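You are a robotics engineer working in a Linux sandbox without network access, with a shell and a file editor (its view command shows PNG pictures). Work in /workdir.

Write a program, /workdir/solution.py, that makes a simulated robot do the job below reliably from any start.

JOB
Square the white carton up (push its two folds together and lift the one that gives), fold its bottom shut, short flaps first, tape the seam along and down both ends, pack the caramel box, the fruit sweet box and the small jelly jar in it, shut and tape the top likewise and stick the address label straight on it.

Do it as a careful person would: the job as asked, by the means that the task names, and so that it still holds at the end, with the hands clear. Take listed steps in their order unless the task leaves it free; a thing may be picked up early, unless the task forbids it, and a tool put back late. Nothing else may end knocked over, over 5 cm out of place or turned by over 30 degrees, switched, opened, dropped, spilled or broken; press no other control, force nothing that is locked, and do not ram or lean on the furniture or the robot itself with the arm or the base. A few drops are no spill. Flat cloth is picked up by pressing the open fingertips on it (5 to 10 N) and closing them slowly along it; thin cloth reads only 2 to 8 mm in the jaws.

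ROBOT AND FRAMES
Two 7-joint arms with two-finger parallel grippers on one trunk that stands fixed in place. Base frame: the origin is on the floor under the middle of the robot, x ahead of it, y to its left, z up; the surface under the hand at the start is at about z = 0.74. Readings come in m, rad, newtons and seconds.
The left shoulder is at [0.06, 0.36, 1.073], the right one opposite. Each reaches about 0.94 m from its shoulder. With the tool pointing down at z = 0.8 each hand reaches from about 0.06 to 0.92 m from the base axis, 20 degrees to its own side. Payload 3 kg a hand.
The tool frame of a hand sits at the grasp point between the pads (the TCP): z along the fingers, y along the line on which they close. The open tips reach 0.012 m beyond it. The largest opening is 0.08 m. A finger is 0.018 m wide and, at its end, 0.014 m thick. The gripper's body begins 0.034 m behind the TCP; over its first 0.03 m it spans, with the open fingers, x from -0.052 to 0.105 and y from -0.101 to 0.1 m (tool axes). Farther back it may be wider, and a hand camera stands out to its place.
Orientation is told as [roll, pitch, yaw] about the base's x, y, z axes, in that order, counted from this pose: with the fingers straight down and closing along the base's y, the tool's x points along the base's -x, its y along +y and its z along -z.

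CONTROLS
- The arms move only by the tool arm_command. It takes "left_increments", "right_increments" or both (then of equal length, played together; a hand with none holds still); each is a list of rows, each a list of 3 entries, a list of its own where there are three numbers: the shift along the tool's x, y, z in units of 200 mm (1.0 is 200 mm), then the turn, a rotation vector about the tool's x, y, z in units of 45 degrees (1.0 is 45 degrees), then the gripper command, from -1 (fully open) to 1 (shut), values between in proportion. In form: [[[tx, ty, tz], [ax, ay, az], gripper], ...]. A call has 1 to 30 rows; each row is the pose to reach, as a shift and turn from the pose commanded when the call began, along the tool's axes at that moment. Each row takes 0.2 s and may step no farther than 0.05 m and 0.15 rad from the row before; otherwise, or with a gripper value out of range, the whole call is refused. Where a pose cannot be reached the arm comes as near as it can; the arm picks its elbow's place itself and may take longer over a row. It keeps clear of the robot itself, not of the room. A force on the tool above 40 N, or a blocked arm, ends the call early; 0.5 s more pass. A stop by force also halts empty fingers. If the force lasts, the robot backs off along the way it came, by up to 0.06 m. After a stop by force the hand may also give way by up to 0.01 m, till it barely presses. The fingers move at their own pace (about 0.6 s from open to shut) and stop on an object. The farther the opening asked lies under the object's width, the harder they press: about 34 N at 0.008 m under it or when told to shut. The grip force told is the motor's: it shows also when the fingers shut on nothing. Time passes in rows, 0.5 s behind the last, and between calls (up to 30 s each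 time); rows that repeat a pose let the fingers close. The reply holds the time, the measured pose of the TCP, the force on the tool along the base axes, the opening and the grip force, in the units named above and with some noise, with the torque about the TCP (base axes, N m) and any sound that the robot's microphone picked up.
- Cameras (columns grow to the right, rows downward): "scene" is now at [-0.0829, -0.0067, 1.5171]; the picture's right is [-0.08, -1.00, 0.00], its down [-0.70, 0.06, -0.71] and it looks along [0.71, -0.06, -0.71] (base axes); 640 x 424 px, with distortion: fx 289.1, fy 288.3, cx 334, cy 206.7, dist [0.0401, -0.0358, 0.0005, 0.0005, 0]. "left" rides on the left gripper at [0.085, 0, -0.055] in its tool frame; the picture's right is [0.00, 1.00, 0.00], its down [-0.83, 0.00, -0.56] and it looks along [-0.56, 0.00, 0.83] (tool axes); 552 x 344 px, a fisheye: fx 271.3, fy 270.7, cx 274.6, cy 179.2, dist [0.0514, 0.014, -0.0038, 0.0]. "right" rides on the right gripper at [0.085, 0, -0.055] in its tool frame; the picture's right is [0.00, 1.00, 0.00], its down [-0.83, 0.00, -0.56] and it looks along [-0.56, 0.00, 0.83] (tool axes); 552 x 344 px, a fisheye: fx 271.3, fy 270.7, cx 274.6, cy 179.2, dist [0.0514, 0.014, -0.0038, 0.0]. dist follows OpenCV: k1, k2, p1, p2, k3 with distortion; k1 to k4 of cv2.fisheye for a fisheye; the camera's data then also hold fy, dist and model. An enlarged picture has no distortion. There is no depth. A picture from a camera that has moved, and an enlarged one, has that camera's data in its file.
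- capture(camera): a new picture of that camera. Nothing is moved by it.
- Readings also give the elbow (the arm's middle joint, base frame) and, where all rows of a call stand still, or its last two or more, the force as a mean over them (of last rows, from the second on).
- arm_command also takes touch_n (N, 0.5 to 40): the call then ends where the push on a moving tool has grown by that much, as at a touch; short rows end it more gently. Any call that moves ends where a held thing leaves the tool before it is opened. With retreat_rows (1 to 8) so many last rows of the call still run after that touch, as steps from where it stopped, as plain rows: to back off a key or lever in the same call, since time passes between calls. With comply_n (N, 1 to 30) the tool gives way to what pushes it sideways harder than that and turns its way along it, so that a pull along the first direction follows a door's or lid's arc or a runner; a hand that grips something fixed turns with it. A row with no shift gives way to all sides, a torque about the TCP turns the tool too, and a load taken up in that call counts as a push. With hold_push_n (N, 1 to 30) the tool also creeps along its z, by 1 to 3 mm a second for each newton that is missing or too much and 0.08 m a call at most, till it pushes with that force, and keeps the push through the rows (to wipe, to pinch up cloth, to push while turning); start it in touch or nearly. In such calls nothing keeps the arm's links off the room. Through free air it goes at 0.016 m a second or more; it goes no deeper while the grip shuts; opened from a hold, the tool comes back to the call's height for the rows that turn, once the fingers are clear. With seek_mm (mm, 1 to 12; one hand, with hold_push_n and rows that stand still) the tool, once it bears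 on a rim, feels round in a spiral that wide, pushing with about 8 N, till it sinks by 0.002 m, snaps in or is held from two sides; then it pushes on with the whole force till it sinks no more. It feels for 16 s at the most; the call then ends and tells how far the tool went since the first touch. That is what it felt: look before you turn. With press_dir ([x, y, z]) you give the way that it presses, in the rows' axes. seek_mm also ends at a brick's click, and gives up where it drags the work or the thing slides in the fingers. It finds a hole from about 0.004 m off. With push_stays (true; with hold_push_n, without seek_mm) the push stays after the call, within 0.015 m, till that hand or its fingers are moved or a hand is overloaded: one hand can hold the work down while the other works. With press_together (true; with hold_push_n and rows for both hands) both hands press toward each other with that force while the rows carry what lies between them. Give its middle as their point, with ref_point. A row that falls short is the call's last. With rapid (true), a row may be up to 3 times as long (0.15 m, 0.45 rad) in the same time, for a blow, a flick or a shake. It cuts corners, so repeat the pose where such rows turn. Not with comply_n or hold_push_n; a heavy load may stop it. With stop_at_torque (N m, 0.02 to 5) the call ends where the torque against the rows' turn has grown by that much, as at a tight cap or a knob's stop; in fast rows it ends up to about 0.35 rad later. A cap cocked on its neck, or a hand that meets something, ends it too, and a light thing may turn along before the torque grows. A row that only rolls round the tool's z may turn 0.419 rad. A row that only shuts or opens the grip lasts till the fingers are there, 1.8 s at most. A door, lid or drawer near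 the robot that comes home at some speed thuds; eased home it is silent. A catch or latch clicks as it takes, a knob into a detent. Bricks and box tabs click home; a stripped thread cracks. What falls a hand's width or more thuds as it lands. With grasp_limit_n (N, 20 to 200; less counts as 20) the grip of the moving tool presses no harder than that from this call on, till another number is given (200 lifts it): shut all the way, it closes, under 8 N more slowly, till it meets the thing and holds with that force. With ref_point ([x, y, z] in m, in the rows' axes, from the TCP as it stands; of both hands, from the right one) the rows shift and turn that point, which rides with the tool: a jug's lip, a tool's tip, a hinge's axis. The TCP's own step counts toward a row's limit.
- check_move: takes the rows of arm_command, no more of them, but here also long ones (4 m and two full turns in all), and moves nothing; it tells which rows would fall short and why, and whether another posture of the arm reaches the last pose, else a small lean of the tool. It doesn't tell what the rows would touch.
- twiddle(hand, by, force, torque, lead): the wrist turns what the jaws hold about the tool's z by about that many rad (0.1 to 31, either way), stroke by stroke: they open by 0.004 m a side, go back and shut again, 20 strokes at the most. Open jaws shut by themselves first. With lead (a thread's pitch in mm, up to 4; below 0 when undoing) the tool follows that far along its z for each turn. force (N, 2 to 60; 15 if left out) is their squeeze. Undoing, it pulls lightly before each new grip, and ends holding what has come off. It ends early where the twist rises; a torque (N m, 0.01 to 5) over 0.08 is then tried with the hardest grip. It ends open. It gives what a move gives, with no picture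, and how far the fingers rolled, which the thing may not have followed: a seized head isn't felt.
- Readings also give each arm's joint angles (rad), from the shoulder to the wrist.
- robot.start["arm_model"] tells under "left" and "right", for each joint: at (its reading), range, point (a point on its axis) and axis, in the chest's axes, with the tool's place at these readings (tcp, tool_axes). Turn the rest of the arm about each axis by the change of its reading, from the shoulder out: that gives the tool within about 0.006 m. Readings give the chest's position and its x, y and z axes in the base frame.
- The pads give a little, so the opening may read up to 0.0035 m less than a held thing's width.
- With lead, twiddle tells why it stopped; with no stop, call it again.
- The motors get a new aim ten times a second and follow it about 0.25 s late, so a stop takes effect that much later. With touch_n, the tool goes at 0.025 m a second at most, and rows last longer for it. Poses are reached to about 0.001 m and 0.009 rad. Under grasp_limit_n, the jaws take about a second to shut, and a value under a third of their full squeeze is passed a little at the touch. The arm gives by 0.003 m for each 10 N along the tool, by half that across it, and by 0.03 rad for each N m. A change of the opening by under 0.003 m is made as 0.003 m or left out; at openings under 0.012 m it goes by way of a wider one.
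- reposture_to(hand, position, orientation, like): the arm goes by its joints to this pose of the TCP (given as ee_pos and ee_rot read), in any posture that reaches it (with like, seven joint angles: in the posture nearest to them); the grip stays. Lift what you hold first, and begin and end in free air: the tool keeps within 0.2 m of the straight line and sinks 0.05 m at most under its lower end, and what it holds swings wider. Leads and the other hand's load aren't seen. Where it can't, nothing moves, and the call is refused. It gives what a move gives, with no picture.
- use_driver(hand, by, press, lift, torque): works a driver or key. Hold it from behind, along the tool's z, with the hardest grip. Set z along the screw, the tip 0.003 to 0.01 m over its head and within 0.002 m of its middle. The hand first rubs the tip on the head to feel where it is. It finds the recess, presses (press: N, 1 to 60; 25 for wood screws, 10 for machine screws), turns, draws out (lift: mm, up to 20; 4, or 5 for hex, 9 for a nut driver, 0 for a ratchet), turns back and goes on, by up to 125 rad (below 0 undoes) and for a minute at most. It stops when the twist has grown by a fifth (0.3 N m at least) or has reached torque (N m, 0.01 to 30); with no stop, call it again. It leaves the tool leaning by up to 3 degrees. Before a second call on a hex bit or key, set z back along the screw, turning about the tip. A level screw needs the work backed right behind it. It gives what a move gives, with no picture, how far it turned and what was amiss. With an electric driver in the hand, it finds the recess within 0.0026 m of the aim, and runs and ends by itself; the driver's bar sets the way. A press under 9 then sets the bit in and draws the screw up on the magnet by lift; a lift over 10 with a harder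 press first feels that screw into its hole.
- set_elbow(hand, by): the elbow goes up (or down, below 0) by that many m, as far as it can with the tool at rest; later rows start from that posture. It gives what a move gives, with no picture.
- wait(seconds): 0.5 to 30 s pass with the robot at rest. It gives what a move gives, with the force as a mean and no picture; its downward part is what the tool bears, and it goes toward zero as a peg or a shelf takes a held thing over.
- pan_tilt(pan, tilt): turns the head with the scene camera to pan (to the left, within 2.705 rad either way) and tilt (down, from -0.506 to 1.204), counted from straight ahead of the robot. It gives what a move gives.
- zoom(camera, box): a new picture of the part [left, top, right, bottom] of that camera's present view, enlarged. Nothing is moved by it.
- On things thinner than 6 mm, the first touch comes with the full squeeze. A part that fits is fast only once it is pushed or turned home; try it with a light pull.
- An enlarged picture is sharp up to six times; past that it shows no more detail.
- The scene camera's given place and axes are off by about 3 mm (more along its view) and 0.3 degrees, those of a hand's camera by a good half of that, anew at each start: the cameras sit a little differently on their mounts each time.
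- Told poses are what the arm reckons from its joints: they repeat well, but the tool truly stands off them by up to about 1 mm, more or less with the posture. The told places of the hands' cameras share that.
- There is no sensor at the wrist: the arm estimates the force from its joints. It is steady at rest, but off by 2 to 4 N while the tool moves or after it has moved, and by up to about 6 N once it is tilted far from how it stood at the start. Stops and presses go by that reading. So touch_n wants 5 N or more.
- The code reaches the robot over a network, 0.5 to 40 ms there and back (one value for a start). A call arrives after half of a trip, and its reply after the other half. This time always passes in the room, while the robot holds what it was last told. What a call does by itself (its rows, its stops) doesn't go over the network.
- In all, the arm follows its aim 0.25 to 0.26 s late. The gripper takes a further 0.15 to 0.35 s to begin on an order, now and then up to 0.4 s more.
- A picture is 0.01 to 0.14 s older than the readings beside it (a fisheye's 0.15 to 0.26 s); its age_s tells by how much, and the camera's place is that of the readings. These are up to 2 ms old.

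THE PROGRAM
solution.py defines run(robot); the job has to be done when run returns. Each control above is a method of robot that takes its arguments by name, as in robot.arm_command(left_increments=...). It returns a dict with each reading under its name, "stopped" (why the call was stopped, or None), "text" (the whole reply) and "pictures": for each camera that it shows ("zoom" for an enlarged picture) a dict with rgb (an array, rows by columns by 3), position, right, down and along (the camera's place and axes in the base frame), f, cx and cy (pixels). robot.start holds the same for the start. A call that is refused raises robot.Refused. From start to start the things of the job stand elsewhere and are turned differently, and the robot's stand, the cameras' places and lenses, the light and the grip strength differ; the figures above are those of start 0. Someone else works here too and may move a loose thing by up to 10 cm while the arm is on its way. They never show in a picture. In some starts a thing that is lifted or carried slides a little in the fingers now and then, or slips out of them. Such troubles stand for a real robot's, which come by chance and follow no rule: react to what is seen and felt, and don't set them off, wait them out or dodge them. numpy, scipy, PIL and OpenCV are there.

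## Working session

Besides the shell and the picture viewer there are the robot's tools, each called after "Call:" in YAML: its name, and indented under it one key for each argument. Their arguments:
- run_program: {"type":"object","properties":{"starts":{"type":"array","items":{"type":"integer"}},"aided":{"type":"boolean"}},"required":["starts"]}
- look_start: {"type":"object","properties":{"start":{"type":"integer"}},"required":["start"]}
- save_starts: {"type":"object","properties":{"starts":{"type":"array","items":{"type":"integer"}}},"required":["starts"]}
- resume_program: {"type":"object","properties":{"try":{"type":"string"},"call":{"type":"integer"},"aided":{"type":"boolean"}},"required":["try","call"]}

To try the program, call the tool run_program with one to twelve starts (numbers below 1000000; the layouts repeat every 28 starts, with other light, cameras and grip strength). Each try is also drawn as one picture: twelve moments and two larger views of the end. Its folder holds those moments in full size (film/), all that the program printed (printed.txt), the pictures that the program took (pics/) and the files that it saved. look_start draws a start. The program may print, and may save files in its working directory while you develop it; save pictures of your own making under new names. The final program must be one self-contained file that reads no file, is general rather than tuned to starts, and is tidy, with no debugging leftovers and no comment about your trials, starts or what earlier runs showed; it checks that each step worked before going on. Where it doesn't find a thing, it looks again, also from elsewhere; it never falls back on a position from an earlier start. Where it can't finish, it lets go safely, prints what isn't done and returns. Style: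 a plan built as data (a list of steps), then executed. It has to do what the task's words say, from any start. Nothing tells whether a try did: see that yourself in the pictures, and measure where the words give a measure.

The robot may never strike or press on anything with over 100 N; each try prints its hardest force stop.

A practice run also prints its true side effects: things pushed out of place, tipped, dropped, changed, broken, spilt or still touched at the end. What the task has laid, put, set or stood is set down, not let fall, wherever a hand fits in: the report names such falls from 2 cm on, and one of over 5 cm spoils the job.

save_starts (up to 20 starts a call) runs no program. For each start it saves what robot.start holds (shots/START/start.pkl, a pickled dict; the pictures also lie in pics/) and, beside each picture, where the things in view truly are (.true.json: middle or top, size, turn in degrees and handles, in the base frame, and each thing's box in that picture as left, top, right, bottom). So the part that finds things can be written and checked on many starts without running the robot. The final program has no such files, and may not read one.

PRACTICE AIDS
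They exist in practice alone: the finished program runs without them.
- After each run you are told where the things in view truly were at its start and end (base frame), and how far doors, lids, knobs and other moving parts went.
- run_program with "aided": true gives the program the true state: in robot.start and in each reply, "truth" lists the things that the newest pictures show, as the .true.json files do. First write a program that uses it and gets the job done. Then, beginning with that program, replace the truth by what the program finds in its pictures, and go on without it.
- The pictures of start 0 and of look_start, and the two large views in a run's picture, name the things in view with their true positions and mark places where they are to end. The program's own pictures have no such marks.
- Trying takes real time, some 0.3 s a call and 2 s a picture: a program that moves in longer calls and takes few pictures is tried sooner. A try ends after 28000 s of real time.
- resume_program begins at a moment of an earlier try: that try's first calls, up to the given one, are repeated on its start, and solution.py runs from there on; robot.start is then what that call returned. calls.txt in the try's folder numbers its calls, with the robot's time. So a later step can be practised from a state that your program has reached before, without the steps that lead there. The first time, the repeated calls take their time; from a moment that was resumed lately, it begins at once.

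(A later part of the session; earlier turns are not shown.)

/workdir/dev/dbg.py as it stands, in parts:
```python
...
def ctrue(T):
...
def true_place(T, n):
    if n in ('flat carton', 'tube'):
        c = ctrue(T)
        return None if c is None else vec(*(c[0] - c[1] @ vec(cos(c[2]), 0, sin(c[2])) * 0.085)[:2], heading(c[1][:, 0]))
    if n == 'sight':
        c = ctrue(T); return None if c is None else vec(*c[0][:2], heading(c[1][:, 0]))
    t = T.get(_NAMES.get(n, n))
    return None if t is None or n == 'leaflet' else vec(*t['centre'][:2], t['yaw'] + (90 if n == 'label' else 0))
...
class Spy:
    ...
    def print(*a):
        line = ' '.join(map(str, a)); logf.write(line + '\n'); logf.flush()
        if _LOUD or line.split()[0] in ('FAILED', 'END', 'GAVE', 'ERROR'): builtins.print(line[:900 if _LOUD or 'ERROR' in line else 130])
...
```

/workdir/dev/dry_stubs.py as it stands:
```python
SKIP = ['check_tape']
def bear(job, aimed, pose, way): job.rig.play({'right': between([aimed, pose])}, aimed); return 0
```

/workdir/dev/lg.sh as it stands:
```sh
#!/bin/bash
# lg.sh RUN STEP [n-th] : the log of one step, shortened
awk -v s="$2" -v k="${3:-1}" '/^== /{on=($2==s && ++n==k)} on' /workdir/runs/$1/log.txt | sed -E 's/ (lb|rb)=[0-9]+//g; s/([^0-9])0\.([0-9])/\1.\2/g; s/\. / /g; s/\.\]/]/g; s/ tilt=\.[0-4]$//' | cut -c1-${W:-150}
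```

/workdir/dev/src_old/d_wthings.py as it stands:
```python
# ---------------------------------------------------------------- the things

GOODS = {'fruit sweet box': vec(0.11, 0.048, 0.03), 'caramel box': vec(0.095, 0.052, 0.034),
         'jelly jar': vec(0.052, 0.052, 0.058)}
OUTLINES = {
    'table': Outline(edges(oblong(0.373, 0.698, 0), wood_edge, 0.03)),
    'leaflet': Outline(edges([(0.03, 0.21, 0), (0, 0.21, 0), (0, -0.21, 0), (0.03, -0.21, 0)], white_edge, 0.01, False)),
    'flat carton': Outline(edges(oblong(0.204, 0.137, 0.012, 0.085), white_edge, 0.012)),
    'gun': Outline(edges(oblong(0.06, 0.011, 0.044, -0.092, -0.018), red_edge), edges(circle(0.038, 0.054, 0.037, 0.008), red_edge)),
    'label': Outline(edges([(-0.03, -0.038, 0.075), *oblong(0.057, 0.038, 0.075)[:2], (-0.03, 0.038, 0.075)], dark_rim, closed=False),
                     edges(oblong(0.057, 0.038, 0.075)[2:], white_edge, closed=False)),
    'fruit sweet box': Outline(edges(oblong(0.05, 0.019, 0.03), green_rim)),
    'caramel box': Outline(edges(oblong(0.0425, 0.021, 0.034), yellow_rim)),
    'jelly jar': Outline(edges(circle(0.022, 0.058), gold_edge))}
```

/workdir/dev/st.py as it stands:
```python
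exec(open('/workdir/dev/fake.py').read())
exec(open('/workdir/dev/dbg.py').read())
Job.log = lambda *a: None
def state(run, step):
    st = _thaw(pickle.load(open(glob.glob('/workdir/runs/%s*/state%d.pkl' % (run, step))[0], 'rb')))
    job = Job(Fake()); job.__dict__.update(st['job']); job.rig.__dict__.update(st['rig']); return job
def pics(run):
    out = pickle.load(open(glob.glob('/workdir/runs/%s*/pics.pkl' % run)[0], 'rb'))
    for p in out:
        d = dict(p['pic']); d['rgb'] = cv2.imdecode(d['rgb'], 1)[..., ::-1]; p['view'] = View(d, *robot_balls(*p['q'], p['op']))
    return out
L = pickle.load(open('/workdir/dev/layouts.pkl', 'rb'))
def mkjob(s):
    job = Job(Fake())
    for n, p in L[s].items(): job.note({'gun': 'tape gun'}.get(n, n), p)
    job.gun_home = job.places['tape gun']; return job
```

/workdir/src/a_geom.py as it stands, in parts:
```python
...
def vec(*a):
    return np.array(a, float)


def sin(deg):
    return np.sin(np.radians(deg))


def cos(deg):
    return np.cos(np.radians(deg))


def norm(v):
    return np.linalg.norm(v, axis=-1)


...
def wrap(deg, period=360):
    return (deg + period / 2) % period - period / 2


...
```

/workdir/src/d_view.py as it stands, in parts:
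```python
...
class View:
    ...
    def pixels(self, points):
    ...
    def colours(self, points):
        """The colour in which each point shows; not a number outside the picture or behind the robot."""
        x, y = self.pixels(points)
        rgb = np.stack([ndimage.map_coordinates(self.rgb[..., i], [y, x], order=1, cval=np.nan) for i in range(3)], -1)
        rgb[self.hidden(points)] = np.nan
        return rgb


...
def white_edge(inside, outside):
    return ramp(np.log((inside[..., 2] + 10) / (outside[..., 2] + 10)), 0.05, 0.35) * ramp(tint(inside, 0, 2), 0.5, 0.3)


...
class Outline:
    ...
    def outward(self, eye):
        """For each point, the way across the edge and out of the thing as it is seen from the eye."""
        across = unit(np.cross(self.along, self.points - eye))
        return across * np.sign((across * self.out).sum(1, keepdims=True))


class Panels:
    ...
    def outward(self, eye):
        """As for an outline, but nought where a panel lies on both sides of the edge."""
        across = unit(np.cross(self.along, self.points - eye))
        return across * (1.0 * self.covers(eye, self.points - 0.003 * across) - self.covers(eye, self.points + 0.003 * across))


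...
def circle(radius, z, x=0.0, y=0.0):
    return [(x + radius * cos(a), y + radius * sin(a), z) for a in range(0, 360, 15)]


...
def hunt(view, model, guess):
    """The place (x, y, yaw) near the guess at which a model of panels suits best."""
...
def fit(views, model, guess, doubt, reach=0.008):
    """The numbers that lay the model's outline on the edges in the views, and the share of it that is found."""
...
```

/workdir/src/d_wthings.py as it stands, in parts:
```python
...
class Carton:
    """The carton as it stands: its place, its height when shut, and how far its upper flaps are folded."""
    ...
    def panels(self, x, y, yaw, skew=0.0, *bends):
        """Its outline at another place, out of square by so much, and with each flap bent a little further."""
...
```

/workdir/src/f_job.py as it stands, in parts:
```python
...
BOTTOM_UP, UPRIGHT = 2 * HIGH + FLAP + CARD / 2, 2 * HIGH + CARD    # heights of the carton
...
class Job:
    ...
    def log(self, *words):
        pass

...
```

```bash
cd /workdir && cat src/d_view.py src/d_wthings.py; grep -h "SLIP" runs/*/log.txt | head; grep "MOVED" runs/05[2-9]*/log.txt | grep -v "carton\|gun" | cut -c1-150 | head
```

```text
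# ---------------------------------------------------------------- pictures

class View:
    """A picture with its camera and the balls that cover the robot's own parts."""

    def __init__(self, picture, middles, radii):
        self.data = picture
        self.eye = np.array(picture['position'])
        self.R = np.array([picture['right'], picture['down'], picture['along']])
        self.rgb = np.asarray(picture['rgb'], np.float32)
        outside = norm(middles - self.eye) > radii + 0.01
        self.middles, self.radii = middles[outside] - self.eye, radii[outside]

    def pixels(self, points):
        local = (points - self.eye) @ self.R.T
        x, y = np.moveaxis(local[..., :2] / np.maximum(local[..., 2:], 1e-3), -1, 0)
        r2 = x * x + y * y + 1e-12
        k = self.data.get('dist')
        if self.data.get('model') == 'fisheye':
            t = np.arctan(np.sqrt(r2))
            x, y = np.array([x, y]) * t * np.polyval([*k[::-1], 1], t * t) / np.sqrt(r2)
        elif k is not None:
            scale = np.polyval([k[4], k[1], k[0], 1], np.minimum(r2, 2.2))
            x, y = (x * scale + 2 * k[2] * x * y + k[3] * (r2 + 2 * x * x),
                    y * scale + 2 * k[3] * x * y + k[2] * (r2 + 2 * y * y))
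        return self.data['cx'] + self.data['f'] * x, self.data['cy'] + self.data.get('fy', self.data['f']) * y

    def hidden(self, points):
        rays = (points - self.eye).astype(np.float32)
        far = norm(rays)
        hit = np.zeros(far.shape, bool)
        for middle, radius in zip(self.middles.astype(np.float32), self.radii):
            depth = rays @ middle / far
            hit |= (depth > np.sqrt(middle @ middle - radius ** 2)) & (depth < far)
        return hit

    def colours(self, points):
        """The colour in which each point shows; not a number outside the picture or behind the robot."""
        x, y = self.pixels(points)
        rgb = np.stack([ndimage.map_coordinates(self.rgb[..., i], [y, x], order=1, cval=np.nan) for i in range(3)], -1)
        rgb[self.hidden(points)] = np.nan
        return rgb


def plane(box, size):
    """A grid of points over the top of a box."""
    a, b = (np.arange(-h, h + size / 2, size) for h in box.half[:2])
    return box.at(0, 0, box.half[2]) + a[:, None, None] * box.R[:, 0] + b[:, None] * box.R[:, 1]


def ramp(value, low, high):
    return np.clip((value - low) / (high - low), 0, 1)


def tint(rgb, a, b):
    """How much stronger one channel is than another."""
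    return np.log((rgb[..., a] + 6) / (rgb[..., b] + 6))


# How well the colours inside and outside of an edge suit each kind of edge, from 0 to 1.

def any_edge(inside, outside):
    return ramp(norm(np.log((inside + 10) / (outside + 10))), 0.08, 0.45)


def white_edge(inside, outside):
    return ramp(np.log((inside[..., 2] + 10) / (outside[..., 2] + 10)), 0.05, 0.35) * ramp(tint(inside, 0, 2), 0.5, 0.3)


def yellow_rim(inside, outside):
    yellow = ramp(tint(outside, 1, 2) - tint(outside, 0, 1), 0.05, 0.3) * ramp(tint(outside, 0, 1) - tint(inside, 0, 1), 0, 0.06)
    return white_edge(inside, outside) * yellow


def green_rim(inside, outside):
    return white_edge(inside, outside) * ramp(tint(outside, 1, 0) - tint(inside, 1, 0), -0.02, 0.08)


def dark_rim(inside, outside):
    return ramp(np.log((inside[..., 0] + 10) / (outside[..., 0] + 10)), 0.2, 0.7) * ramp(tint(outside, 0, 2), 0.25, 0.05)


def red_edge(inside, outside):
    return ramp(tint(inside, 0, 1) - tint(outside, 0, 1), 0.05, 0.3) * ramp(tint(inside, 0, 1), 0.55, 0.8)


def gold_edge(inside, outside):
    gold = ramp(tint(inside, 1, 2) - tint(inside, 0, 1), 0.0, 0.2) * ramp(tint(inside, 0, 1), 0.5, 0.38)
    return any_edge(inside, outside) * np.maximum(gold, ramp(inside[..., 0], 205, 230))


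def wood_edge(inside, outside):
    return any_edge(inside, outside) * ramp(tint(inside, 0, 2), 0.1, 0.25)


class Outline:
    """Points on the edges of a thing, each with its way along the edge, its way outward and its kind of edge."""

    def __init__(self, *parts):
        self.points, self.along, self.out, self.kinds = (np.concatenate(column) for column in zip(*parts))

    def moved(self, pose):
        return Outline((self.points @ pose.R.T + pose.p, self.along @ pose.R.T, self.out @ pose.R.T, self.kinds))

    def outward(self, eye):
        """For each point, the way across the edge and out of the thing as it is seen from the eye."""
        across = unit(np.cross(self.along, self.points - eye))
        return across * np.sign((across * self.out).sum(1, keepdims=True))


class Panels:
    """The outline of white panels, each given by a corner and two sides."""

    def __init__(self, panels):
        self.panels = np.array(panels)
        corner, a, b = self.panels.transpose(1, 0, 2)
        starts, sides = np.vstack([corner, corner + b, corner, corner + a]), np.vstack([a, a, b, b])
        self.points = (starts[:, None] + np.linspace(0.1, 0.9, 8)[:, None] * sides[:, None]).reshape(-1, 3)
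        self.along = np.repeat(sides, 8, 0)
        self.kinds = [white_edge] * len(self.points)

    def covers(self, eye, points):
        corner, a, b = self.panels.transpose(1, 0, 2)
        depth, s, t = np.linalg.inv(np.stack([corner - eye, a, b], 2)).transpose(1, 0, 2) @ (points - eye).T
        return ((s > 0) & (s < depth) & (t > 0) & (t < depth)).any(0)[:, None]

    def outward(self, eye):
        """As for an outline, but nought where a panel lies on both sides of the edge."""
        across = unit(np.cross(self.along, self.points - eye))
        return across * (1.0 * self.covers(eye, self.points - 0.003 * across) - self.covers(eye, self.points + 0.003 * across))


def edges(corners, kind, spacing=0.008, closed=True):
    """Part of an outline: level edges that run anticlockwise."""
    corners = np.array(corners, float)
    points, along = [], []
    for a, b in zip(corners, np.roll(corners, -1, 0)[:None if closed else -1]):
        count = max(1, round(norm(b - a) / spacing))
        points += [a + (b - a) * (i + 0.5) / count for i in range(count)]
        along += [unit(b - a)] * count
    return points, along, np.cross(along, Z), [kind] * len(points)


def oblong(a, b, z, x=0.0, y=0.0):
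    return [(x + a, y - b, z), (x + a, y + b, z), (x - a, y + b, z), (x - a, y - b, z)]


def circle(radius, z, x=0.0, y=0.0):
    return [(x + radius * cos(a), y + radius * sin(a), z) for a in range(0, 360, 15)]


def spot(view, outline, area, yaws, cell=0.003, skip=()):
    """The best place (x, y, yaw) for an outline within an area, and how well it suits there."""
    margin = int(norm(outline.points[:, :2]).max() / cell) + 2
    level = TABLE + outline.points[:, 2].mean()
    grid = plane(Box((*area.c[:2], level), area.R, (*(area.half[:2] + margin * cell), 0)), cell)
    rgb = view.colours(grid)
    for box, level in product(skip, (0, 0.95)):
        height = box.c[2] + level * box.half[2]
        rgb[distance([box], view.eye + (grid - view.eye) * (height - view.eye[2]) / (grid[..., 2:] - view.eye[2])) < 0] = np.nan
    shifted = [cv2.warpAffine(rgb, np.float32([[1, 0, 1.2 * sin(a)], [0, 1, 1.2 * cos(a)]]), rgb.shape[1::-1])
               for a in range(0, 360, 30)]
    suits = {kind: [cv2.blur(cv2.dilate(np.nan_to_num(kind(shifted[k], shifted[k - 6])), np.ones((2, 2))), (2, 2), anchor=(0, 0))
                    for k in range(12)] for kind in set(outline.kinds)}
    rows, columns = np.array(grid.shape[:2]) - 2 * margin
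    best = (-1, None)
    for yaw in yaws:
        R = area.R.T @ turn(Z, yaw)
        total = np.zeros((rows, columns), np.float32)
        for point, out, kind in zip(outline.points @ R.T, outline.out @ R.T, outline.kinds):
            i, j = np.round(point[:2] / cell).astype(int) + margin
            total += suits[kind][round(heading(out) / 30)][i:i + rows, j:j + columns]
        i, j = np.unravel_index(total.argmax(), total.shape)
        if total[i, j] > best[0]:
            best = total[i, j], vec(*grid[i + margin, j + margin, :2], yaw)
    return best[1], best[0] / len(outline.points)


def hunt(view, model, guess):
    """The place (x, y, yaw) near the guess at which a model of panels suits best."""
    shifts = vec(*product(steps(-0.15, 0.15, 0.012), steps(-0.15, 0.15, 0.012), [0]))
    best = (-1, None)
    for yaw in guess[2] + steps(-48, 48, 6):
        panels = model(*guess[:2], yaw, *guess[3:])
        across = 0.008 * panels.outward(view.eye)
        rim = norm(across) > 0
        inside, outside = (view.colours(shifts[:, None] + (panels.points + side * across)[rim]) for side in (-1, 1))
        scores = np.nan_to_num(white_edge(inside, outside), nan=0.3).mean(1)
        if scores.max() > best[0]:
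            best = scores.max(), vec(*(guess[:2] + shifts[scores.argmax(), :2]), yaw)
    return best[1]


def fit(views, model, guess, doubt, reach=0.008):
    """The numbers that lay the model's outline on the edges in the views, and the share of it that is found."""
    values = guess = np.array(guess, float)
    for span in (reach, reach / 2, 0.003):
        outline, marks, seen = model(*values), [], 0
        for view in views:
            across = outline.outward(view.eye)
            pixel = np.median(norm(outline.points - view.eye)) / view.data['f']
            offsets = np.arange(-span - pixel, span + 1.01 * pixel, pixel / 4)
            rgb = view.colours(outline.points[:, None] + offsets[:, None] * across[:, None])
            inside, outside, offsets = rgb[:, :-8], rgb[:, 8:], offsets[4:-4]
            strength = norm(inside - outside)
            shown = np.isfinite(strength).all(1) & (norm(across) > 0)
            suits = np.array([kind(i, o) for kind, i, o in zip(outline.kinds, inside, outside)])
            strength = np.nan_to_num(strength * (ndimage.maximum_filter1d(np.nan_to_num(suits), 7) > 0.15))
            pick = (strength * np.exp(-0.5 * (offsets / span) ** 2)).argmax(1)
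            good = shown & (strength.max(1) > 8)
            marks.append((good, (outline.points + offsets[pick, None] * across)[good], across[good]))
            seen += shown.sum()

        def misses(values):
            points = model(*values).points
            return np.hstack([((points[good] - mark) * across).sum(1) / 0.0008 for good, mark, across in marks])

        values = least_squares(lambda v: np.hstack([misses(v), (v - guess) / doubt]), values, loss='cauchy', x_scale=doubt).x
    return values, (np.abs(misses(values)) < 2.5).sum() / max(seen, 0.4 * len(outline.points))


# ---------------------------------------------------------------- the things
# The carton's axes are u (along its long walls, to the right), w (level, away from the robot) and up.

LONG, WIDE, HIGH, FLAP, CARD = 0.12, 0.085, 0.053, 0.086, 0.0035    # half lengths of the walls; flap; thickness
FOLDS = (-0.122, 0.292)     # where the flat carton ends along u
CARAMEL, FRUIT, JAR = 'caramel box', 'fruit sweet box', 'jelly jar'
GOODS = {CARAMEL: vec(0.095, 0.052, 0.034), FRUIT: vec(0.11, 0.048, 0.03), JAR: vec(0.052, 0.052, 0.058)}


def block(x, y, z):
    """The box that spans these three ranges."""
    return Box(np.mean([x, y, z], 1), np.eye(3), np.ptp([x, y, z], axis=1) / 2)


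def goods_blocks(name):
    length, width, height = GOODS[name]
    return [block((-length / 2, length / 2), (-width / 2, width / 2), (0, height))]


# Each thing that lies on the table: its outline, the turns and the grid to search with, and the blocks that it fills.
Thing = namedtuple('Thing', 'outline yaws cell blocks')
THINGS = {
    'table': Thing(
        Outline(edges(oblong(0.373, 0.698, 0), wood_edge, 0.03)), range(-25, 26), 0.008,
        [block((-0.378, 0.4), (-0.7, 0.7), (-0.7, 0)), block((0.19, 0.4), (-0.7, 0.7), (0, 0.34)),
         block((0.4, 1), (-2, 2), (-0.7, 2)), block((-2, 1), (-2, -0.98), (-0.7, 2))]),
    'leaflet': Thing(
        Outline(edges([(0.03, 0.21, 0), (0, 0.21, 0), (0, -0.21, 0), (0.03, -0.21, 0)], white_edge, 0.01, False)),
        range(-44, 45, 2), 0.005, [block((0.033 * i, 0.2), (-0.21, 0.21), (0, 0.067 * (i + 1))) for i in range(4)]),
    'flat carton': Thing(
        Outline(edges([(0.2875, -0.139, 0.0135), (0.2875, 0.139, 0.0135), (0.05, 0.139, 0.012), (-0.119, 0.139, 0.0035),
                       (-0.119, -0.139, 0.0035), (0.05, -0.139, 0.012)], white_edge, 0.012)),
        range(-140, -39, 2), 0.006, [block(FOLDS, (-0.139, 0.139), (0, 0.014))]),
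    'tape gun': Thing(
        Outline(edges(oblong(0.06, 0.011, 0.044, -0.092, -0.018), red_edge), edges(circle(0.038, 0.054, 0.037, 0.008), red_edge)),
        range(-75, 76, 3), 0.003,
        [block((-0.154, -0.017), (-0.031, -0.005), (0, 0.048)), block((-0.017, 0.091), (-0.05, 0.063), (0, 0.058)),
         block((0.091, 0.154), (-0.063, -0.01), (0, 0.058))]),
    'label': Thing(
        Outline(edges([(-0.03, -0.038, 0.075), *oblong(0.057, 0.038, 0.075)[:2], (-0.03, 0.038, 0.075)], dark_rim, closed=False),
                edges(oblong(0.057, 0.038, 0.075)[2:], white_edge, closed=False)),
        range(-76, 77, 4), 0.003,
        [block((-0.034, 0.086), (-0.061, 0.061), (0, 0.076)), block((-0.057, 0), (-0.038, 0.038), (0.07, 0.076))]),
    FRUIT: Thing(Outline(edges(oblong(0.05, 0.019, 0.03), green_rim)), range(0, 180, 5), 0.003, goods_blocks(FRUIT)),
    CARAMEL: Thing(Outline(edges(oblong(0.0425, 0.021, 0.034), yellow_rim)), range(0, 180, 5), 0.003, goods_blocks(CARAMEL)),
    JAR: Thing(Outline(edges(circle(0.022, 0.058), gold_edge)), [0], 0.003, goods_blocks(JAR))}


def placed(blocks, pose):
    return [Box(pose.at(*box.c), pose.R @ box.R, box.half) for box in blocks]


def prism(corner, a, b, c):
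    """The six sides of a slanted block."""
    return [(corner + shift * k, p, q) for shift, p, q in ((a, b, c), (b, a, c), (c, a, b)) for k in (0, 1)]


def lying_tube(x, y, yaw, angle):
    """The opened carton on its front wall, with the short walls at this angle to it."""
    pose = laid(x, y, yaw)
    u, w, _ = pose.R.T
    half = LONG + CARD / sin(angle)
    return Panels(prism(pose.at(-half, -HIGH - FLAP + 0.001, 0), 2 * half * u, 2 * (HIGH + FLAP - 0.001) * w,
                        2 * WIDE * (u * cos(angle) + Z * sin(angle)) + 2 * CARD * Z))


class Carton:
    """The carton as it stands: its place, its height when shut, and how far its upper flaps are folded."""

    def __init__(self, place, height, short=0.0, long=0.0):
        self.place, self.height, self.short, self.long = vec(*place), height, short, long
        self.pose = laid(*place) + Z * height
        self.at = self.pose.at
        self.u, self.w, _ = self.pose.R.T

    def panels(self, x, y, yaw, skew=0.0, *bends):
        """Its outline at another place, out of square by so much, and with each flap bent a little further."""
        top = laid(x, y, yaw) + Z * self.height
        u, w = top.R[:, 0], turn(Z, skew) @ top.R[:, 1]
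        a, b = u * (LONG + CARD), w * (WIDE + CARD)
        panels = prism(top.p - a - b - Z * CARD / 2, 2 * a, 2 * b, Z * (CARD - self.height))
        hinges = [(s * u, LONG, w * WIDE, 1.5, self.short) for s in (-1, 1)] + [(s * w, WIDE, u * LONG, 0.5, self.long) for s in (-1, 1)]
        for (out, reach, half, layers, angle), bend in zip(hinges, bends or [0] * 4):
            along = Z * cos(angle + bend) - out * sin(angle + bend)
            outside = out * cos(angle + bend) + Z * sin(angle + bend)
            panels.append((top.p + out * reach + (out / 2 + outside / 2 - Z * layers) * CARD - half, 2 * half, along * FLAP))
        return Panels(panels)

    def blocks(self):
        """Its walls and flaps, and its middle once the short flaps are down."""
        panels = self.panels(*self.place).panels
        return [Box(corner + (a + b) / 2, axes(np.cross(a, b), a), (norm(a) / 2, norm(b) / 2, 0))
                for corner, a, b in (panels if self.short else np.delete(panels, 4, 0))]


  !SLIP #218 red tape gun [ 39. -17.  17.] [ 29. -34.   9.] -74.0 77
  !SLIP #222 red tape gun [ 29. -34.   9.] [ 27. -38.   9.] -77.0 74
  !SLIP #225 red tape gun [ 27. -38.   9.] [ 31. -33.   3.] -66.0 60
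  !SLIP #226 red tape gun [ 31. -33.   3.] [ 43. -17.   3.] -49.0 75
  !SLIP #233 red tape gun [ 43. -17.   3.] [ 41. -17.  13.] 14.0 11
  !SLIP #235 red tape gun [ 41. -17.  13.] [ 39. -18.  16.] 14.0 6
  !SLIP #236 red tape gun [ 39. -18.  16.] [ 39. -12.  20.] 13.0 0
  !SLIP #240 red tape gun [ 38. -17.  15.] [ 31. -18.  12.] 130.0 87
  !SLIP #289 red tape gun [ 31. -18.  12.] [ 29. -16.  18.] 9.0 2
  !SLIP #35 caramel box [-7.  5. 39.] [ 3.  4. 35.] 135.0 5
runs/054_start1/log.txt:  !MOVED #16 small jelly jar [0.496 0.468 0.769] [0.496, 0.468, 0.869] 136.0 0
runs/054_start1/log.txt:  !MOVED #31 caramel box [0.806 0.353 0.757] [0.806, 0.353, 0.856] -178.0 0
runs/054_start1/log.txt:  !MOVED #45 fruit sweet box [0.691 0.449 0.755] [0.691, 0.449, 0.854] 82.0 0
runs/054_start2/log.txt:  !MOVED #16 small jelly jar [0.591 0.41  0.769] [0.591, 0.411, 0.868] -170.0 0
runs/054_start2/log.txt:  !MOVED #27 caramel box [0.496 0.497 0.757] [0.487, 0.44, 0.757] 99.0 0
runs/054_start2/log.txt:  !MOVED #40 caramel box [0.488 0.44  0.757] [0.488, 0.44, 0.857] 99.0 0
runs/054_start2/log.txt:  !MOVED #54 fruit sweet box [0.598 0.529 0.755] [0.598, 0.529, 0.854] -155.0 0
runs/054_start3/log.txt:  !MOVED #16 caramel box [0.472 0.466 0.757] [0.472, 0.465, 0.857] 175.0 0
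runs/054_start3/log.txt:  !MOVED #31 fruit sweet box [0.702 0.373 0.755] [0.701, 0.371, 0.854] -1.0 1
runs/054_start4/log.txt:  !MOVED #16 small jelly jar [0.636 0.433 0.769] [0.636, 0.433, 0.869] 143.0 1
```

```bash
cd /workdir && grep "SLIP" runs/*/log.txt | grep -v "tape gun" | cut -c1-130; grep "MOVED" runs/05[5-9]*/log.txt | cut -c1-150 | head -20; grep -n "SLIP #218" runs/*/log.txt | cut -c1-40; cat dev/dry.py | head -70; cat dev/dry.sh
```

```text
runs/057_start4/log.txt:  !SLIP #35 caramel box [-7.  5. 39.] [ 3.  4. 35.] 135.0 5
runs/057_start4/log.txt:  !SLIP #37 caramel box [ 3.  4. 35.] [ 6.  4. 33.] 133.0 4
runs/057_start1/log.txt:  !MOVED #61 white carton [0.642 0.184 0.742] [0.63, 0.263, 0.742] -77.0 0
runs/057_start1/log.txt:  !MOVED #84 red tape gun [ 0.754 -0.175  0.769] [0.755, -0.107, 0.769] 14.0 0
runs/057_start1/log.txt:  !MOVED #241 white carton [ 0.509 -0.007  0.879] [0.469, 0.057, 0.879] -58.0 90
runs/057_start3/log.txt:  !MOVED #60 white carton [0.6   0.179 0.742] [0.592, 0.245, 0.742] -82.0 0
runs/057_start3/log.txt:  !MOVED #83 red tape gun [ 0.693 -0.185  0.769] [0.661, -0.123, 0.769] 9.0 0
runs/057_start3/log.txt:  !MOVED #326 white carton [ 0.476 -0.017  0.879] [0.436, 0.049, 0.879] -57.0 90
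runs/057_start4/log.txt:  !MOVED #32 caramel box [0.929 0.444 0.757] [0.891, 0.467, 0.827] 142.0 25
runs/057_start8/log.txt:  !MOVED #174 red tape gun [ 0.673 -0.296  0.769] [0.668, -0.227, 0.769] -1.0 0
runs/054_start1/log.txt:76:  !SLIP #218 
# kinematic dry run with perfect perception: python3 dev/dry.py layouts...
exec(open('/workdir/dev/st.py').read())
class Dry:
    Refused = KeyError
    def __init__(s):
        s.q = {'left': vec(0.113, -0.248, 0.145, 2.403, 0.044, 0.983, 0.229), 'right': vec(0.257, 0.113, 0.099, 2.033, -0.014, 0.995, 0.361)}; s.w = {h: 0.08 for h in HANDS}; s.n = 0; s.tag = ''; s.now = {}
    def wait(s, **k):
        s.n += 1; r = {'stopped': None, 'text': ''}
        for h in HANDS:
            p = tool_pose(h, s.q[h])
            r.update({h + '_joint angles': s.q[h], h + '_grip_width': s.w[h], h + '_ee_pos': p.p, h + '_ee_rot': Rotation.from_matrix(p.R @ DOWN).as_euler('xyz'), h + '_ft_force': np.zeros(3), h + '_torque': np.zeros(3)})
        return r
    def check_move(s, **k): return {'text': ''}
    def reposture_to(s, hand, like, **k): s.q[hand] = np.array(like); return s.wait()
    def arm_command(s, **k):
        for h in HANDS:
            rows = k.get(h + '_increments')
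            if rows:
                if s.tag == 'open the carton' and k.get('touch_n') == 8: rows = rows[:len(rows) * 3 // 4]
                if s.tag == 'open the carton' and k.get('hold_push_n', 0) > 15: rows = [[np.array(t) + np.array(k['press_dir']) * 0.015, a, g] for t, a, g in rows]
                p = last = tool_pose(h, s.q[h]); P = [p @ Pose(np.array(t) * 0.2, Rotation.from_rotvec(np.array(a) * 45, degrees=True).as_matrix()) for t, a, g in rows]
                for x in P:
                    if norm(x.p - last.p) > 0.05 or Rotation.from_matrix(last.R.T @ x.R).magnitude() > 0.15: s.out.append('ROW!%s' % s.tag)
                    last = x
                tr, miss = follow(h, P, s.q[h][None]); s.q[h] = tr[0, -1]
                if miss[0] > 0.004: s.out.append('MISS %s %s %.3f' % (s.tag, h, miss[0]))
                w = (1 - rows[-1][2]) * 0.04
                if w > 0: s.w[h] = w
                elif 'grasp_limit_n' in k:
                    near = [n for n in LOADS if n in s.job.rig.room and distance(s.job.rig.room[n], p.p[None])[0] < 0.005]
                    s.w[h] = LOADS[near[0]].width if near else 0.003
        return s.wait()
Rig.view = lambda s, *a: s.views.setdefault(a[0])
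def fit(views, model, guess, *a): return np.array(guess, float), 1.0
def _find(job, name, *a): job.note(name, job.places.get(name, job.truth[name])); return True
Job.find = _find
for n in ('gunlog', 'labellog', 'goodslog', 'stucklog'): setattr(Job, n, lambda j: '')
exec(open('/workdir/dev/dry_stubs.py').read())
def dry(s, last=99):
    r = Dry(); job = r.job = Job(r); job.truth = {{'gun': 'tape gun'}.get(n, n): p for n, p in L[s % 28].items()}; out = r.out = []
    if s >= 28:
        g = np.random.default_rng(s); job.truth = {n: p + g.normal(0, 1, 3) * (0.004, 0.004, 0.7) for n, p in job.truth.items()}
    job.log = lambda *a: out.append(' '.join(' '.join(map(str, a[1:])).split()).replace('[ ', '[').replace('. ', ' ').replace('.]', ']')) if a[0] in ('places', 'benches') else out.append(a[1][0].upper()) if a[0] == 'spots' else None
    t = time.time()
    for step in PLAN[:last + 1]:
        r.tag = step.what; t1 = time.time()
        if step.action.__name__ in SKIP: continue
        try: step.action(job, *step.arguments)
        except Failed as e: out.append('FAILED %s: %s %s' % (step.what, e, [f.name for f in _tb.extract_tb(e.__traceback__)][2:6])); break
        if time.time() - t1 > 15: out.append('(%s %.0fs)' % (step.what[:9], time.time() - t1))
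    print(s, *out, '#%d %.0fs' % (r.n, time.time() - t), flush=True)
    return job
if __name__ == '__main__':
    for s in map(int, sys.argv[1:]): dry(s, int(os.environ.get('LAST', 99)))
#!/bin/bash
cd /workdir; export OMP_NUM_THREADS=1; echo "$@" | tr ' ' '\n' | xargs -P2 -n1 python3 dev/dry.py 2>&1 | grep -v '^    ' | tail -40 | sort -un | cut -c1-260
```

```bash
cd /workdir
cat > dev/t_hyp.py <<'P'
exec(open('/workdir/dev/st.py').read())
import re
H=[(0,0),(60,0),(92,0),(92,25),(92,45),(92,90)]
for run in sys.argv[1:]:
    P=pics(run); log=open(glob.glob('/workdir/runs/%s*/log.txt'%run)[0]).read() if glob.glob('/workdir/runs/%s*/log.txt'%run) else open(glob.glob('/workdir/runs/%s*/printed.txt'%run)[0]).read()
    for n in map(int,re.findall(r'#(\d+) sight',log)):
        ps=[p for p in P if n-1<=p['n']<=n]
        if not ps: continue
        T=ps[-1]['T']; c=ctrue(T); pl=true_place(T,'sight'); pl[2]=wrap(pl[2]+55,180)-55
        h=BOTTOM_UP if c[0][2]>0.85 else UPRIGHT
        out=[]
        for hyp in H:
            v,s=fit([p['view'] for p in ps],Carton(pl,h,*hyp).panels,[*pl,0,0,0,0,0],vec(0.02,0.02,8,4,4,4,4,4),0.024)
            out.append('%2.0f/%2.0f'%(100*s,1000*norm(v[:2]-pl[:2])))
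        print(run[:3],n,len(ps),ps[0]['tag'][:22].ljust(22),*out)
P
export OMP_NUM_THREADS=1; python3 dev/t_hyp.py 057_start8 057_start1 058_start8 051 050 2>&1 | tail -40
```

```text
057 128 2 fold the short bottom  69/ 5 47/ 2 52/ 2 57/ 7 37/ 3 30/ 3
057 149 2 fold the long bottom f 75/ 1 69/ 1 69/ 1 63/ 5 55/ 4 56/ 5
057 188 1 tape the bottom        61/ 2 64/ 2 62/ 2 88/ 2 91/ 2 74/ 2
057 233 1 tape the bottom        49/ 1 54/ 1 53/ 1 51/ 1 51/ 1 62/ 1
057 277 1 tape the bottom        50/ 1 54/ 0 55/ 0 52/ 0 60/ 1 63/ 0
057 173 2 fold the short bottom  74/ 3 55/ 3 56/ 3 56/ 3 25/ 4 29/ 3
057 192 2 fold the long bottom f 68/ 1 75/ 1 76/ 1 64/ 2 51/ 7 55/ 7
057 220 1 tape the bottom        58/ 2 66/ 3 63/ 3 88/ 2 89/ 2 74/ 2
057 255 1 tape the bottom        62/ 2 55/ 5 54/ 5 82/ 3 79/ 3 86/ 3
057 264 1 tape the bottom        44/ 8 70/ 3 65/ 3 77/ 3 72/ 3 80/ 3
057 268 1 tape the bottom        59/ 2 71/ 2 68/ 2 80/ 2 72/ 2 84/ 2
058 189 1 tape the bottom        60/ 1 65/ 1 59/ 1 85/ 1 88/ 1 69/ 1
058 230 1 tape the bottom        45/ 2 58/ 3 57/ 3 52/ 3 52/ 3 62/ 3
051 295 1 pack the caramel box   93/ 1 61/ 2 63/ 2 59/13 55/ 8 36/11
051 321 1 pack the fruit sweet b 95/ 1 66/ 2 66/ 3 65/ 1 40/ 8 38/ 6
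051 354 1 pack the jelly jar     93/ 6 66/ 6 66/ 6 59/ 5 24/ 9 37/ 5
051 372 2 fold the short top fla 87/ 2 74/ 1 77/ 1 65/ 1 60/ 1 51/ 1
051 389 2 fold the long top flap 84/ 3 86/ 2 88/ 2 64/ 8 61/ 8 64/ 8
051 413 1 tape the top           71/ 3 68/ 3 66/ 2 87/ 2 92/ 2 73/ 2
051 480 1 stick the label on     58/ 2 70/ 2 70/ 2 80/ 2 74/ 2 83/ 2
051 513 2 press the label down   64/ 1 67/ 1 67/ 1 72/ 1 81/ 1 81/ 1
050 295 1 pack the caramel box   93/ 1 65/ 2 64/ 2 66/ 1 36/12 39/ 7
050 322 1 pack the fruit sweet b 92/ 2 67/ 2 66/ 2 69/ 2 51/ 4 34/ 8
050 356 1 pack the jelly jar     95/ 2 65/ 2 66/ 2 62/ 2 32/ 5 33/ 3
050 376 2 fold the short top fla 92/ 2 75/ 2 78/ 2 52/ 8 54/ 2 47/ 2
050 391 2 fold the long top flap 85/ 2 85/ 1 87/ 1 70/ 6 66/ 7 67/ 7
050 415 1 tape the top           73/ 3 70/ 1 70/ 1 66/ 6 64/ 7 68/ 7
050 422 1 tape the top           76/ 2 70/ 0 71/ 0 70/ 6 66/ 6 69/ 6
```

```bash
cd /workdir && cat > dev/t_hyp2.py <<'P'
exec(open('/workdir/dev/st.py').read())
ims=[]
for run,n,hyp in (('057_start8',127,(0,0)),('057_start8',128,(0,0)),('057_start8',149,(92,0)),('058_start8',230,(92,90))):
    p=[p for p in pics(run) if p['n']==n][0]; T=p['T']; pl=true_place(T,'sight'); pl[2]=wrap(pl[2]+55,180)-55
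    v=p['view']; pan=Carton(pl,BOTTOM_UP,*hyp).panels(*pl); ac=pan.outward(v.eye); im=np.ascontiguousarray(v.rgb[...,::-1].astype(np.uint8))
    s=white_edge(v.colours(pan.points-0.004*ac),v.colours(pan.points+0.004*ac))
    for x,y,a,k in zip(*v.pixels(pan.points),ac,s):
        if norm(a)>0: cv2.circle(im,(int(x),int(y)),2,(255,0,0) if np.isnan(k) else (0,255,0) if k>0.15 else (0,0,255),-1)
    ims.append(im)
cv2.imwrite('view/m.png',np.vstack([np.hstack(ims[:2]),np.hstack(ims[2:])]))
P
export OMP_NUM_THREADS=1; python3 dev/t_hyp2.py
```

```text
(no output)
```

View /workdir/view/m.png

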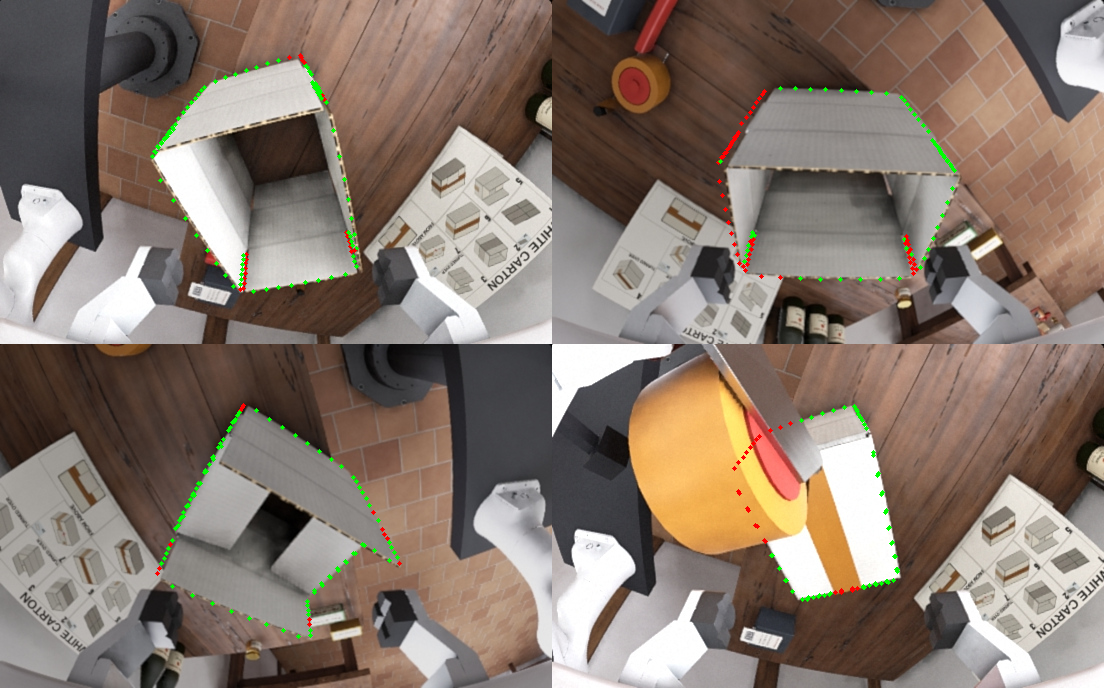

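```bash
cd /workdir && cat > dev/t_hyp3.py <<'P'
exec(open('/workdir/dev/st.py').read())
g=np.random.default_rng(0)
for run,n,hyp in (('057_start8',128,(0,0)),('057_start8',149,(92,0)),('057_start8',188,(92,50)),('057_start1',268,(92,90)),('051',321,(0,0)),('051',389,(92,0)),('051',480,(92,90))):
    ps=[p for p in pics(run) if n-1<=p['n']<=n]; T=ps[-1]['T']; pl=true_place(T,'sight'); pl[2]=wrap(pl[2]+55,180)-55
    h=BOTTOM_UP if ctrue(T)[0][2]>0.85 else UPRIGHT; out=[]; out2=[]; V=[p['view'] for p in ps]
    for k in range(12):
        d=g.uniform(0.04,0.11); q=pl+vec(d*cos(30*k+pl[2]),d*sin(30*k+pl[2]),g.normal(0,4)); m=Carton(q,h,*hyp).panels
        v,s=fit(V,m,[*q,0,0,0,0,0],vec(0.02,0.02,8,4,4,4,4,4),0.024)
        out.append('%2.0f/%-3.0f'%(100*s,1000*norm(v[:2]-pl[:2])))
        if k%3==0:
            t=time.time(); v,s=fit(V,m,[*hunt(V[0],m,q),0,0,0,0,0],vec(0.02,0.02,8,4,4,4,4,4),0.024)
            out2.append('%2.0f/%-3.0f'%(100*s,1000*norm(v[:2]-pl[:2])))
    print(run[:3],n,len(ps),*out,'|',*out2,'%.1fs'%(time.time()-t))
P
export OMP_NUM_THREADS=1; python3 dev/t_hyp3.py
```

```text
057 128 2 21/76  37/18  23/97  16/88  20/85  23/100 25/75  20/89  12/100 20/71  63/2   21/110 | 69/5   72/4   72/4   70/4   1.3s
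057 149 2 20/59   9/124 14/71  32/82  57/21  20/80  14/74  11/95   9/79  29/75  13/79  13/68  | 72/1   68/1   71/1   69/1   1.3s
057 188 1 42/50  11/79  16/113 22/63  20/69  34/66  49/44  80/3   28/45  30/38  19/48  12/86  | 91/2   91/2   91/2   91/2   1.1s
057 268 1 41/67  15/77  13/73  22/130 11/84  18/26  26/112  4/105 21/46  37/92  85/3   15/122 | 85/2   84/2   85/2   85/2   1.0s
051 321 1 22/40   7/86  28/80  16/98  34/68  20/71  30/42  14/76  26/101 19/98  34/103 13/98  | 93/1   95/1   93/1   94/1   1.1s
051 389 2 37/33   9/102 14/52  35/91  41/52  11/91  19/96  11/58  11/91  30/114 16/98  19/118 | 88/2   88/2   90/2   87/2   1.2s
051 480 1 44/42  40/41  12/61  23/35  26/52   8/77  25/99  17/95  15/55  28/78  21/81  42/42  | 84/2   84/2   84/2   84/2   1.1s
```

```bash
cd /workdir && for f in runs/05[0-8]*/log.txt runs/05[01]*/printed.txt; do awk '/^==/{s=$2} /confirm/&&/ERR/{for(i=1;i<=NF;i++) if($i=="ERR") printf "%s:%s(%s) ", s, $(i-1), $(i+1)}' $f 2>/dev/null; done; echo; W=150 dev/lg.sh 057_start4 4; W=150 dev/lg.sh 057_start4 9;  W=150 dev/lg.sh 057_start4 1
```

```text
7:0.32(-6,-2/1.8) 8:0.67(-2,-1/-0.1) 10:0.68(-5,8/-0.0) 10:0.64(-2,2/-0.0) 10:0.61(-2,1/-0.1) 10:0.67(-5,9/-0.2) 8:0.76(-1,-0/2.8) 9:0.66(1,1/1.1) 11:0.84(-2,2/-0.1) 8:0.84(-1,1/1.7) 9:0.77(-2,1/0.1) 11:0.84(-2,3/0.3) 11:0.66(-1,3/0.1) 11:0.87(-1,3/0.1) 8:0.81(7,1/0.7) 9:0.59(4,0/0.3) 8:0.79(4,1/2.0) 9:0.49(2,-2/0.0) 11:0.69(2,-1/0.3) 11:0.57(2,-2/0.1) 11:0.62(2,-2/0.1) 8:0.65(-5,1/3.7) 9:0.71(-4,4/-0.0) 11:0.77(-3,5/-0.1) 11:0.73(-3,5/-0.0) 11:0.78(-3,5/0.2) 11:0.78(-2,5/0.4) 11:0.83(-3,5/-0.1) 
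== 4 slide the flat carton between the hands #39 t=92 real 147
  find flat carton [  .695   .192 -82.09 ] .70 1.00 ERR -2,1/.2
  find flat carton [  .677   .209 -85.301] .71 .99 ERR -1,1/.2
  find flat carton [  .676   .209 -85.099] .71 .98 ERR -3,1/.4
  find flat carton [  .674   .212 -86.848] .71 1.00 ERR -1,1/.0
  find flat carton [  .674   .212 -86.898] .72 .99 ERR -1,1/-.0
  find flat carton [  .672   .216 -87.887] .70 1.00 ERR -2,1/.1
  find flat carton [  .672   .215 -87.971] .72 .99 ERR -2,1/.1
  find flat carton [  .673   .212 -87.891] .71 1.00 ERR -2,-2/.6
  find flat carton [  .672   .215 -88.268] .72 .99 ERR -3,1/.3
FAILED 4 #89 the flat carton does not slide along ['slide']
== 9 fold the long bottom flaps #241 t=455 real 535
#246 sight [.681 .128] [-58.5 -6 .8 -1.7 .4 1 ] .67 ERR -0,0/.0 fb=-2 th=84.1 c=[.682 .128 .879] yaw=-58.5
#258 confirm [.685 .128] [-58.2 -7.3 0 0 -3.1 -2.4] .59 ERR 4,0/.3 fb=-2 th=84.1 c=[.682 .128 .879] yaw=-58.5
#259 folded F [1 2 1] [-1 -4 1] bb=3 fb=3 th=89.8 c=[.688 .121 .879] yaw=-58.0
  NOTE #261 left hand out of reach, approached as far as the arm can: row 1 (row 1: the arm is stretched; short by .006 m and .0 rad) left joints allo
FAILED 9 #261 an arm cannot follow its path ['move_both', 'play']
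== 1 choose where to work #7 t=6 real 11
#7 benches 12.7 3.7 F [-0 0 -2] [1 0 0]
#7 benches 13.2 1.5 F [-0 0 -2] [1 0 0]
#7 places [ -.02 .02 -16 ] [ .69 .12 -57 ] [0 0] F [-0 0 -2] [1 0 0]
```

```bash
cd /workdir && grep -A30 "^#259 folded" runs/057_start4/log.txt | cut -c1-170 | grep -v "^== \|confirm" | head -14; grep "^259 \|^258 \|^260 " runs/057_start4/calls.txt; grep -h "folded" runs/057_start[138]/log.txt | cut -c1-120; grep -h "#2[0-4].* sight\| down\|tube" runs/057_start4/log.txt | cut -c1-160
```

```text
#259 folded F [1. 2. 1.] [-1. -4. 1.] bb=3 fb=3 lb=30 rb=28 th=89.8 c=[0.688 0.121 0.879] yaw=-58.0 tilt=0.0
  NOTE #261 left hand out of reach, approached as far as the arm can: row 1 (row 1: the arm is stretched; short by 0.006 m and 0.0 rad) left joints allow a turn about the
FAILED 9 #261 an arm cannot follow its path ['move_both', 'play']
#272 sight [0.686 0.123] [-59. -1.4 0. 1. 4.6 2.3] 0.62 ERR -2,1/-0.7 lb=30 rb=28 th=89.8 c=[0.688 0.122 0.879] yaw=-58.3 tilt=0.0
#281 folded F [ 3. -1. -0.] [-3. 0. -0.] fb=-2 lb=160 rb=146 th=93.8 c=[0.689 0.122 0.879] yaw=-57.4 tilt=0.0
#288 sight [0.688 0.122] [-57.4 2.1 0.2 1.2 0.9 1.2] 0.79 ERR -1,-0/0.1 fb=-2 lb=94 rb=89 th=92.1 c=[0.689 0.123 0.879] yaw=-57.4 tilt=0.0
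#299 folded F [-4. 5. 9.] [-2. -7. 9.] bb=85 fb=84 lb=94 rb=90 bt=2 th=92.0 c=[0.689 0.123 0.879] yaw=-57.2 tilt=0.0
  find tape gun [ 0.915 -0.125 -1.906] 0.86 0.91 ERR 2,1/0.1
#318 sight [0.689 0.12 ] [-57.3 0.6 -0. 0. -7.9 -7.7] 0.89 ERR 1,-1/-0.2 bb=42 fb=41 lb=94 rb=89 th=91.1 c=[0.688 0.121 0.879] yaw=-57.1 tilt=0.0
#330 held rol [167. -1. -55.] w=22.0 M=-0.12 off [-2. -1. -0.] F [ 1. -1. 14.] [-1. -3. -1.] bb=84 fb=85 lb=94 rb=90 th=91.1 c=[0.688 0.121 0.879] yaw=-57.1 tilt=0.1
#332 bear 0 rol [135. 0. -53.] w=22.0 M=-0.64 off [-2. -0. -0.] F [-1. 0. 18.] [ 0. -2. -4.] lb=94 th=91.1 c=[0.688 0.121 0.879] yaw=-57.0 tilt=0.0
#333 rolled rol [112. -0. 10.] w=22.0 M=-0.01 off [-2. -1. -1.] F [-1. 0. 17.] [-2. -2. 2.] lb=94 th=91.1 c=[0.688 0.121 0.879] yaw=-57.1 tilt=0.1
#334 bear 0 rol [112. -0. 10.] w=22.0 M=0.05 off [-2. -0. -0.] F [-1. 0. 17.] [-2. -2. 2.] lb=94 th=91.1 c=[0.688 0.121 0.879] yaw=-57.1 tilt=0.1
#335 bear 0.0038 rol [111. -1. 9.] w=22.0 M=0.37 off [-1. -1. -0.] F [-1. 1. 17.] [-1. -2. 6.] lb=94 th=91.1 c=[0.688 0.121 0.879] yaw=-57.1 tilt=0.1
258 476.9 s capture
259 479.4 s arm_command
260 480.5 s arm_command
#185 folded F [ 5. -1. -1.] [-3. 1. 0.] lb=167 rb=168 th=90.0 c=[0.582 0.042 0.88 ] yaw=-56.4 tilt=1.0
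#203 folded F [-3. 6. 8.] [ 1. -6. 8.] bb=84 fb=86 lb=101 rb=101 th=90.0 c=[0.583 0.041 0.879] yaw=-56.9 tilt=0.0
#185 folded F [ 4. -1. 0.] [-4. -0. -0.] lb=168 rb=167 th=90.1 c=[0.552 0.028 0.879] yaw=-56.7 tilt=0.3
#204 folded F [1. 5. 7.] [-1. -5. 9.] bb=87 fb=88 lb=102 rb=101 bt=2 th=89.6 c=[0.552 0.027 0.879] yaw=-57.3 tilt=0.0
#141 folded F [ 3. 0. -2.] [-5. -0. -0.] lb=167 rb=167 th=90.9 c=[0.575 0.084 0.88 ] yaw=-52.4 tilt=0.3
#160 folded F [-1. 8. 6.] [ 0. -6. 6.] bb=87 fb=87 lb=101 rb=101 th=90.6 c=[0.576 0.086 0.879] yaw=-53.4 tilt=0.0
#204 tube [0.682 0.232] [-92.4 90.9] 0.64 ERR -1,3/0.3 th=94.1 c=[0.684 0.235 0.828] yaw=-92.7 tilt=0.1
#219 down F [ 1. -1. 2.] [-0. 0. -0.] th=88.8 c=[0.682 0.128 0.879] yaw=-56.9 tilt=0.2
#228 sight [0.682 0.127] [-57.6 -0.9 1.1 2.6 2.1 -0.2] 0.82 ERR -1,-0/-0.8 th=88.9 c=[0.682 0.128 0.879] yaw=-56.8 tilt=0.0
#246 sight [0.681 0.128] [-58.5 -6. 0.8 -1.7 0.4 1. ] 0.67 ERR -0,0/0.0 fb=-2 lb=30 rb=28 th=84.1 c=[0.682 0.128 0.879] yaw=-58.5 tilt=0.0
```

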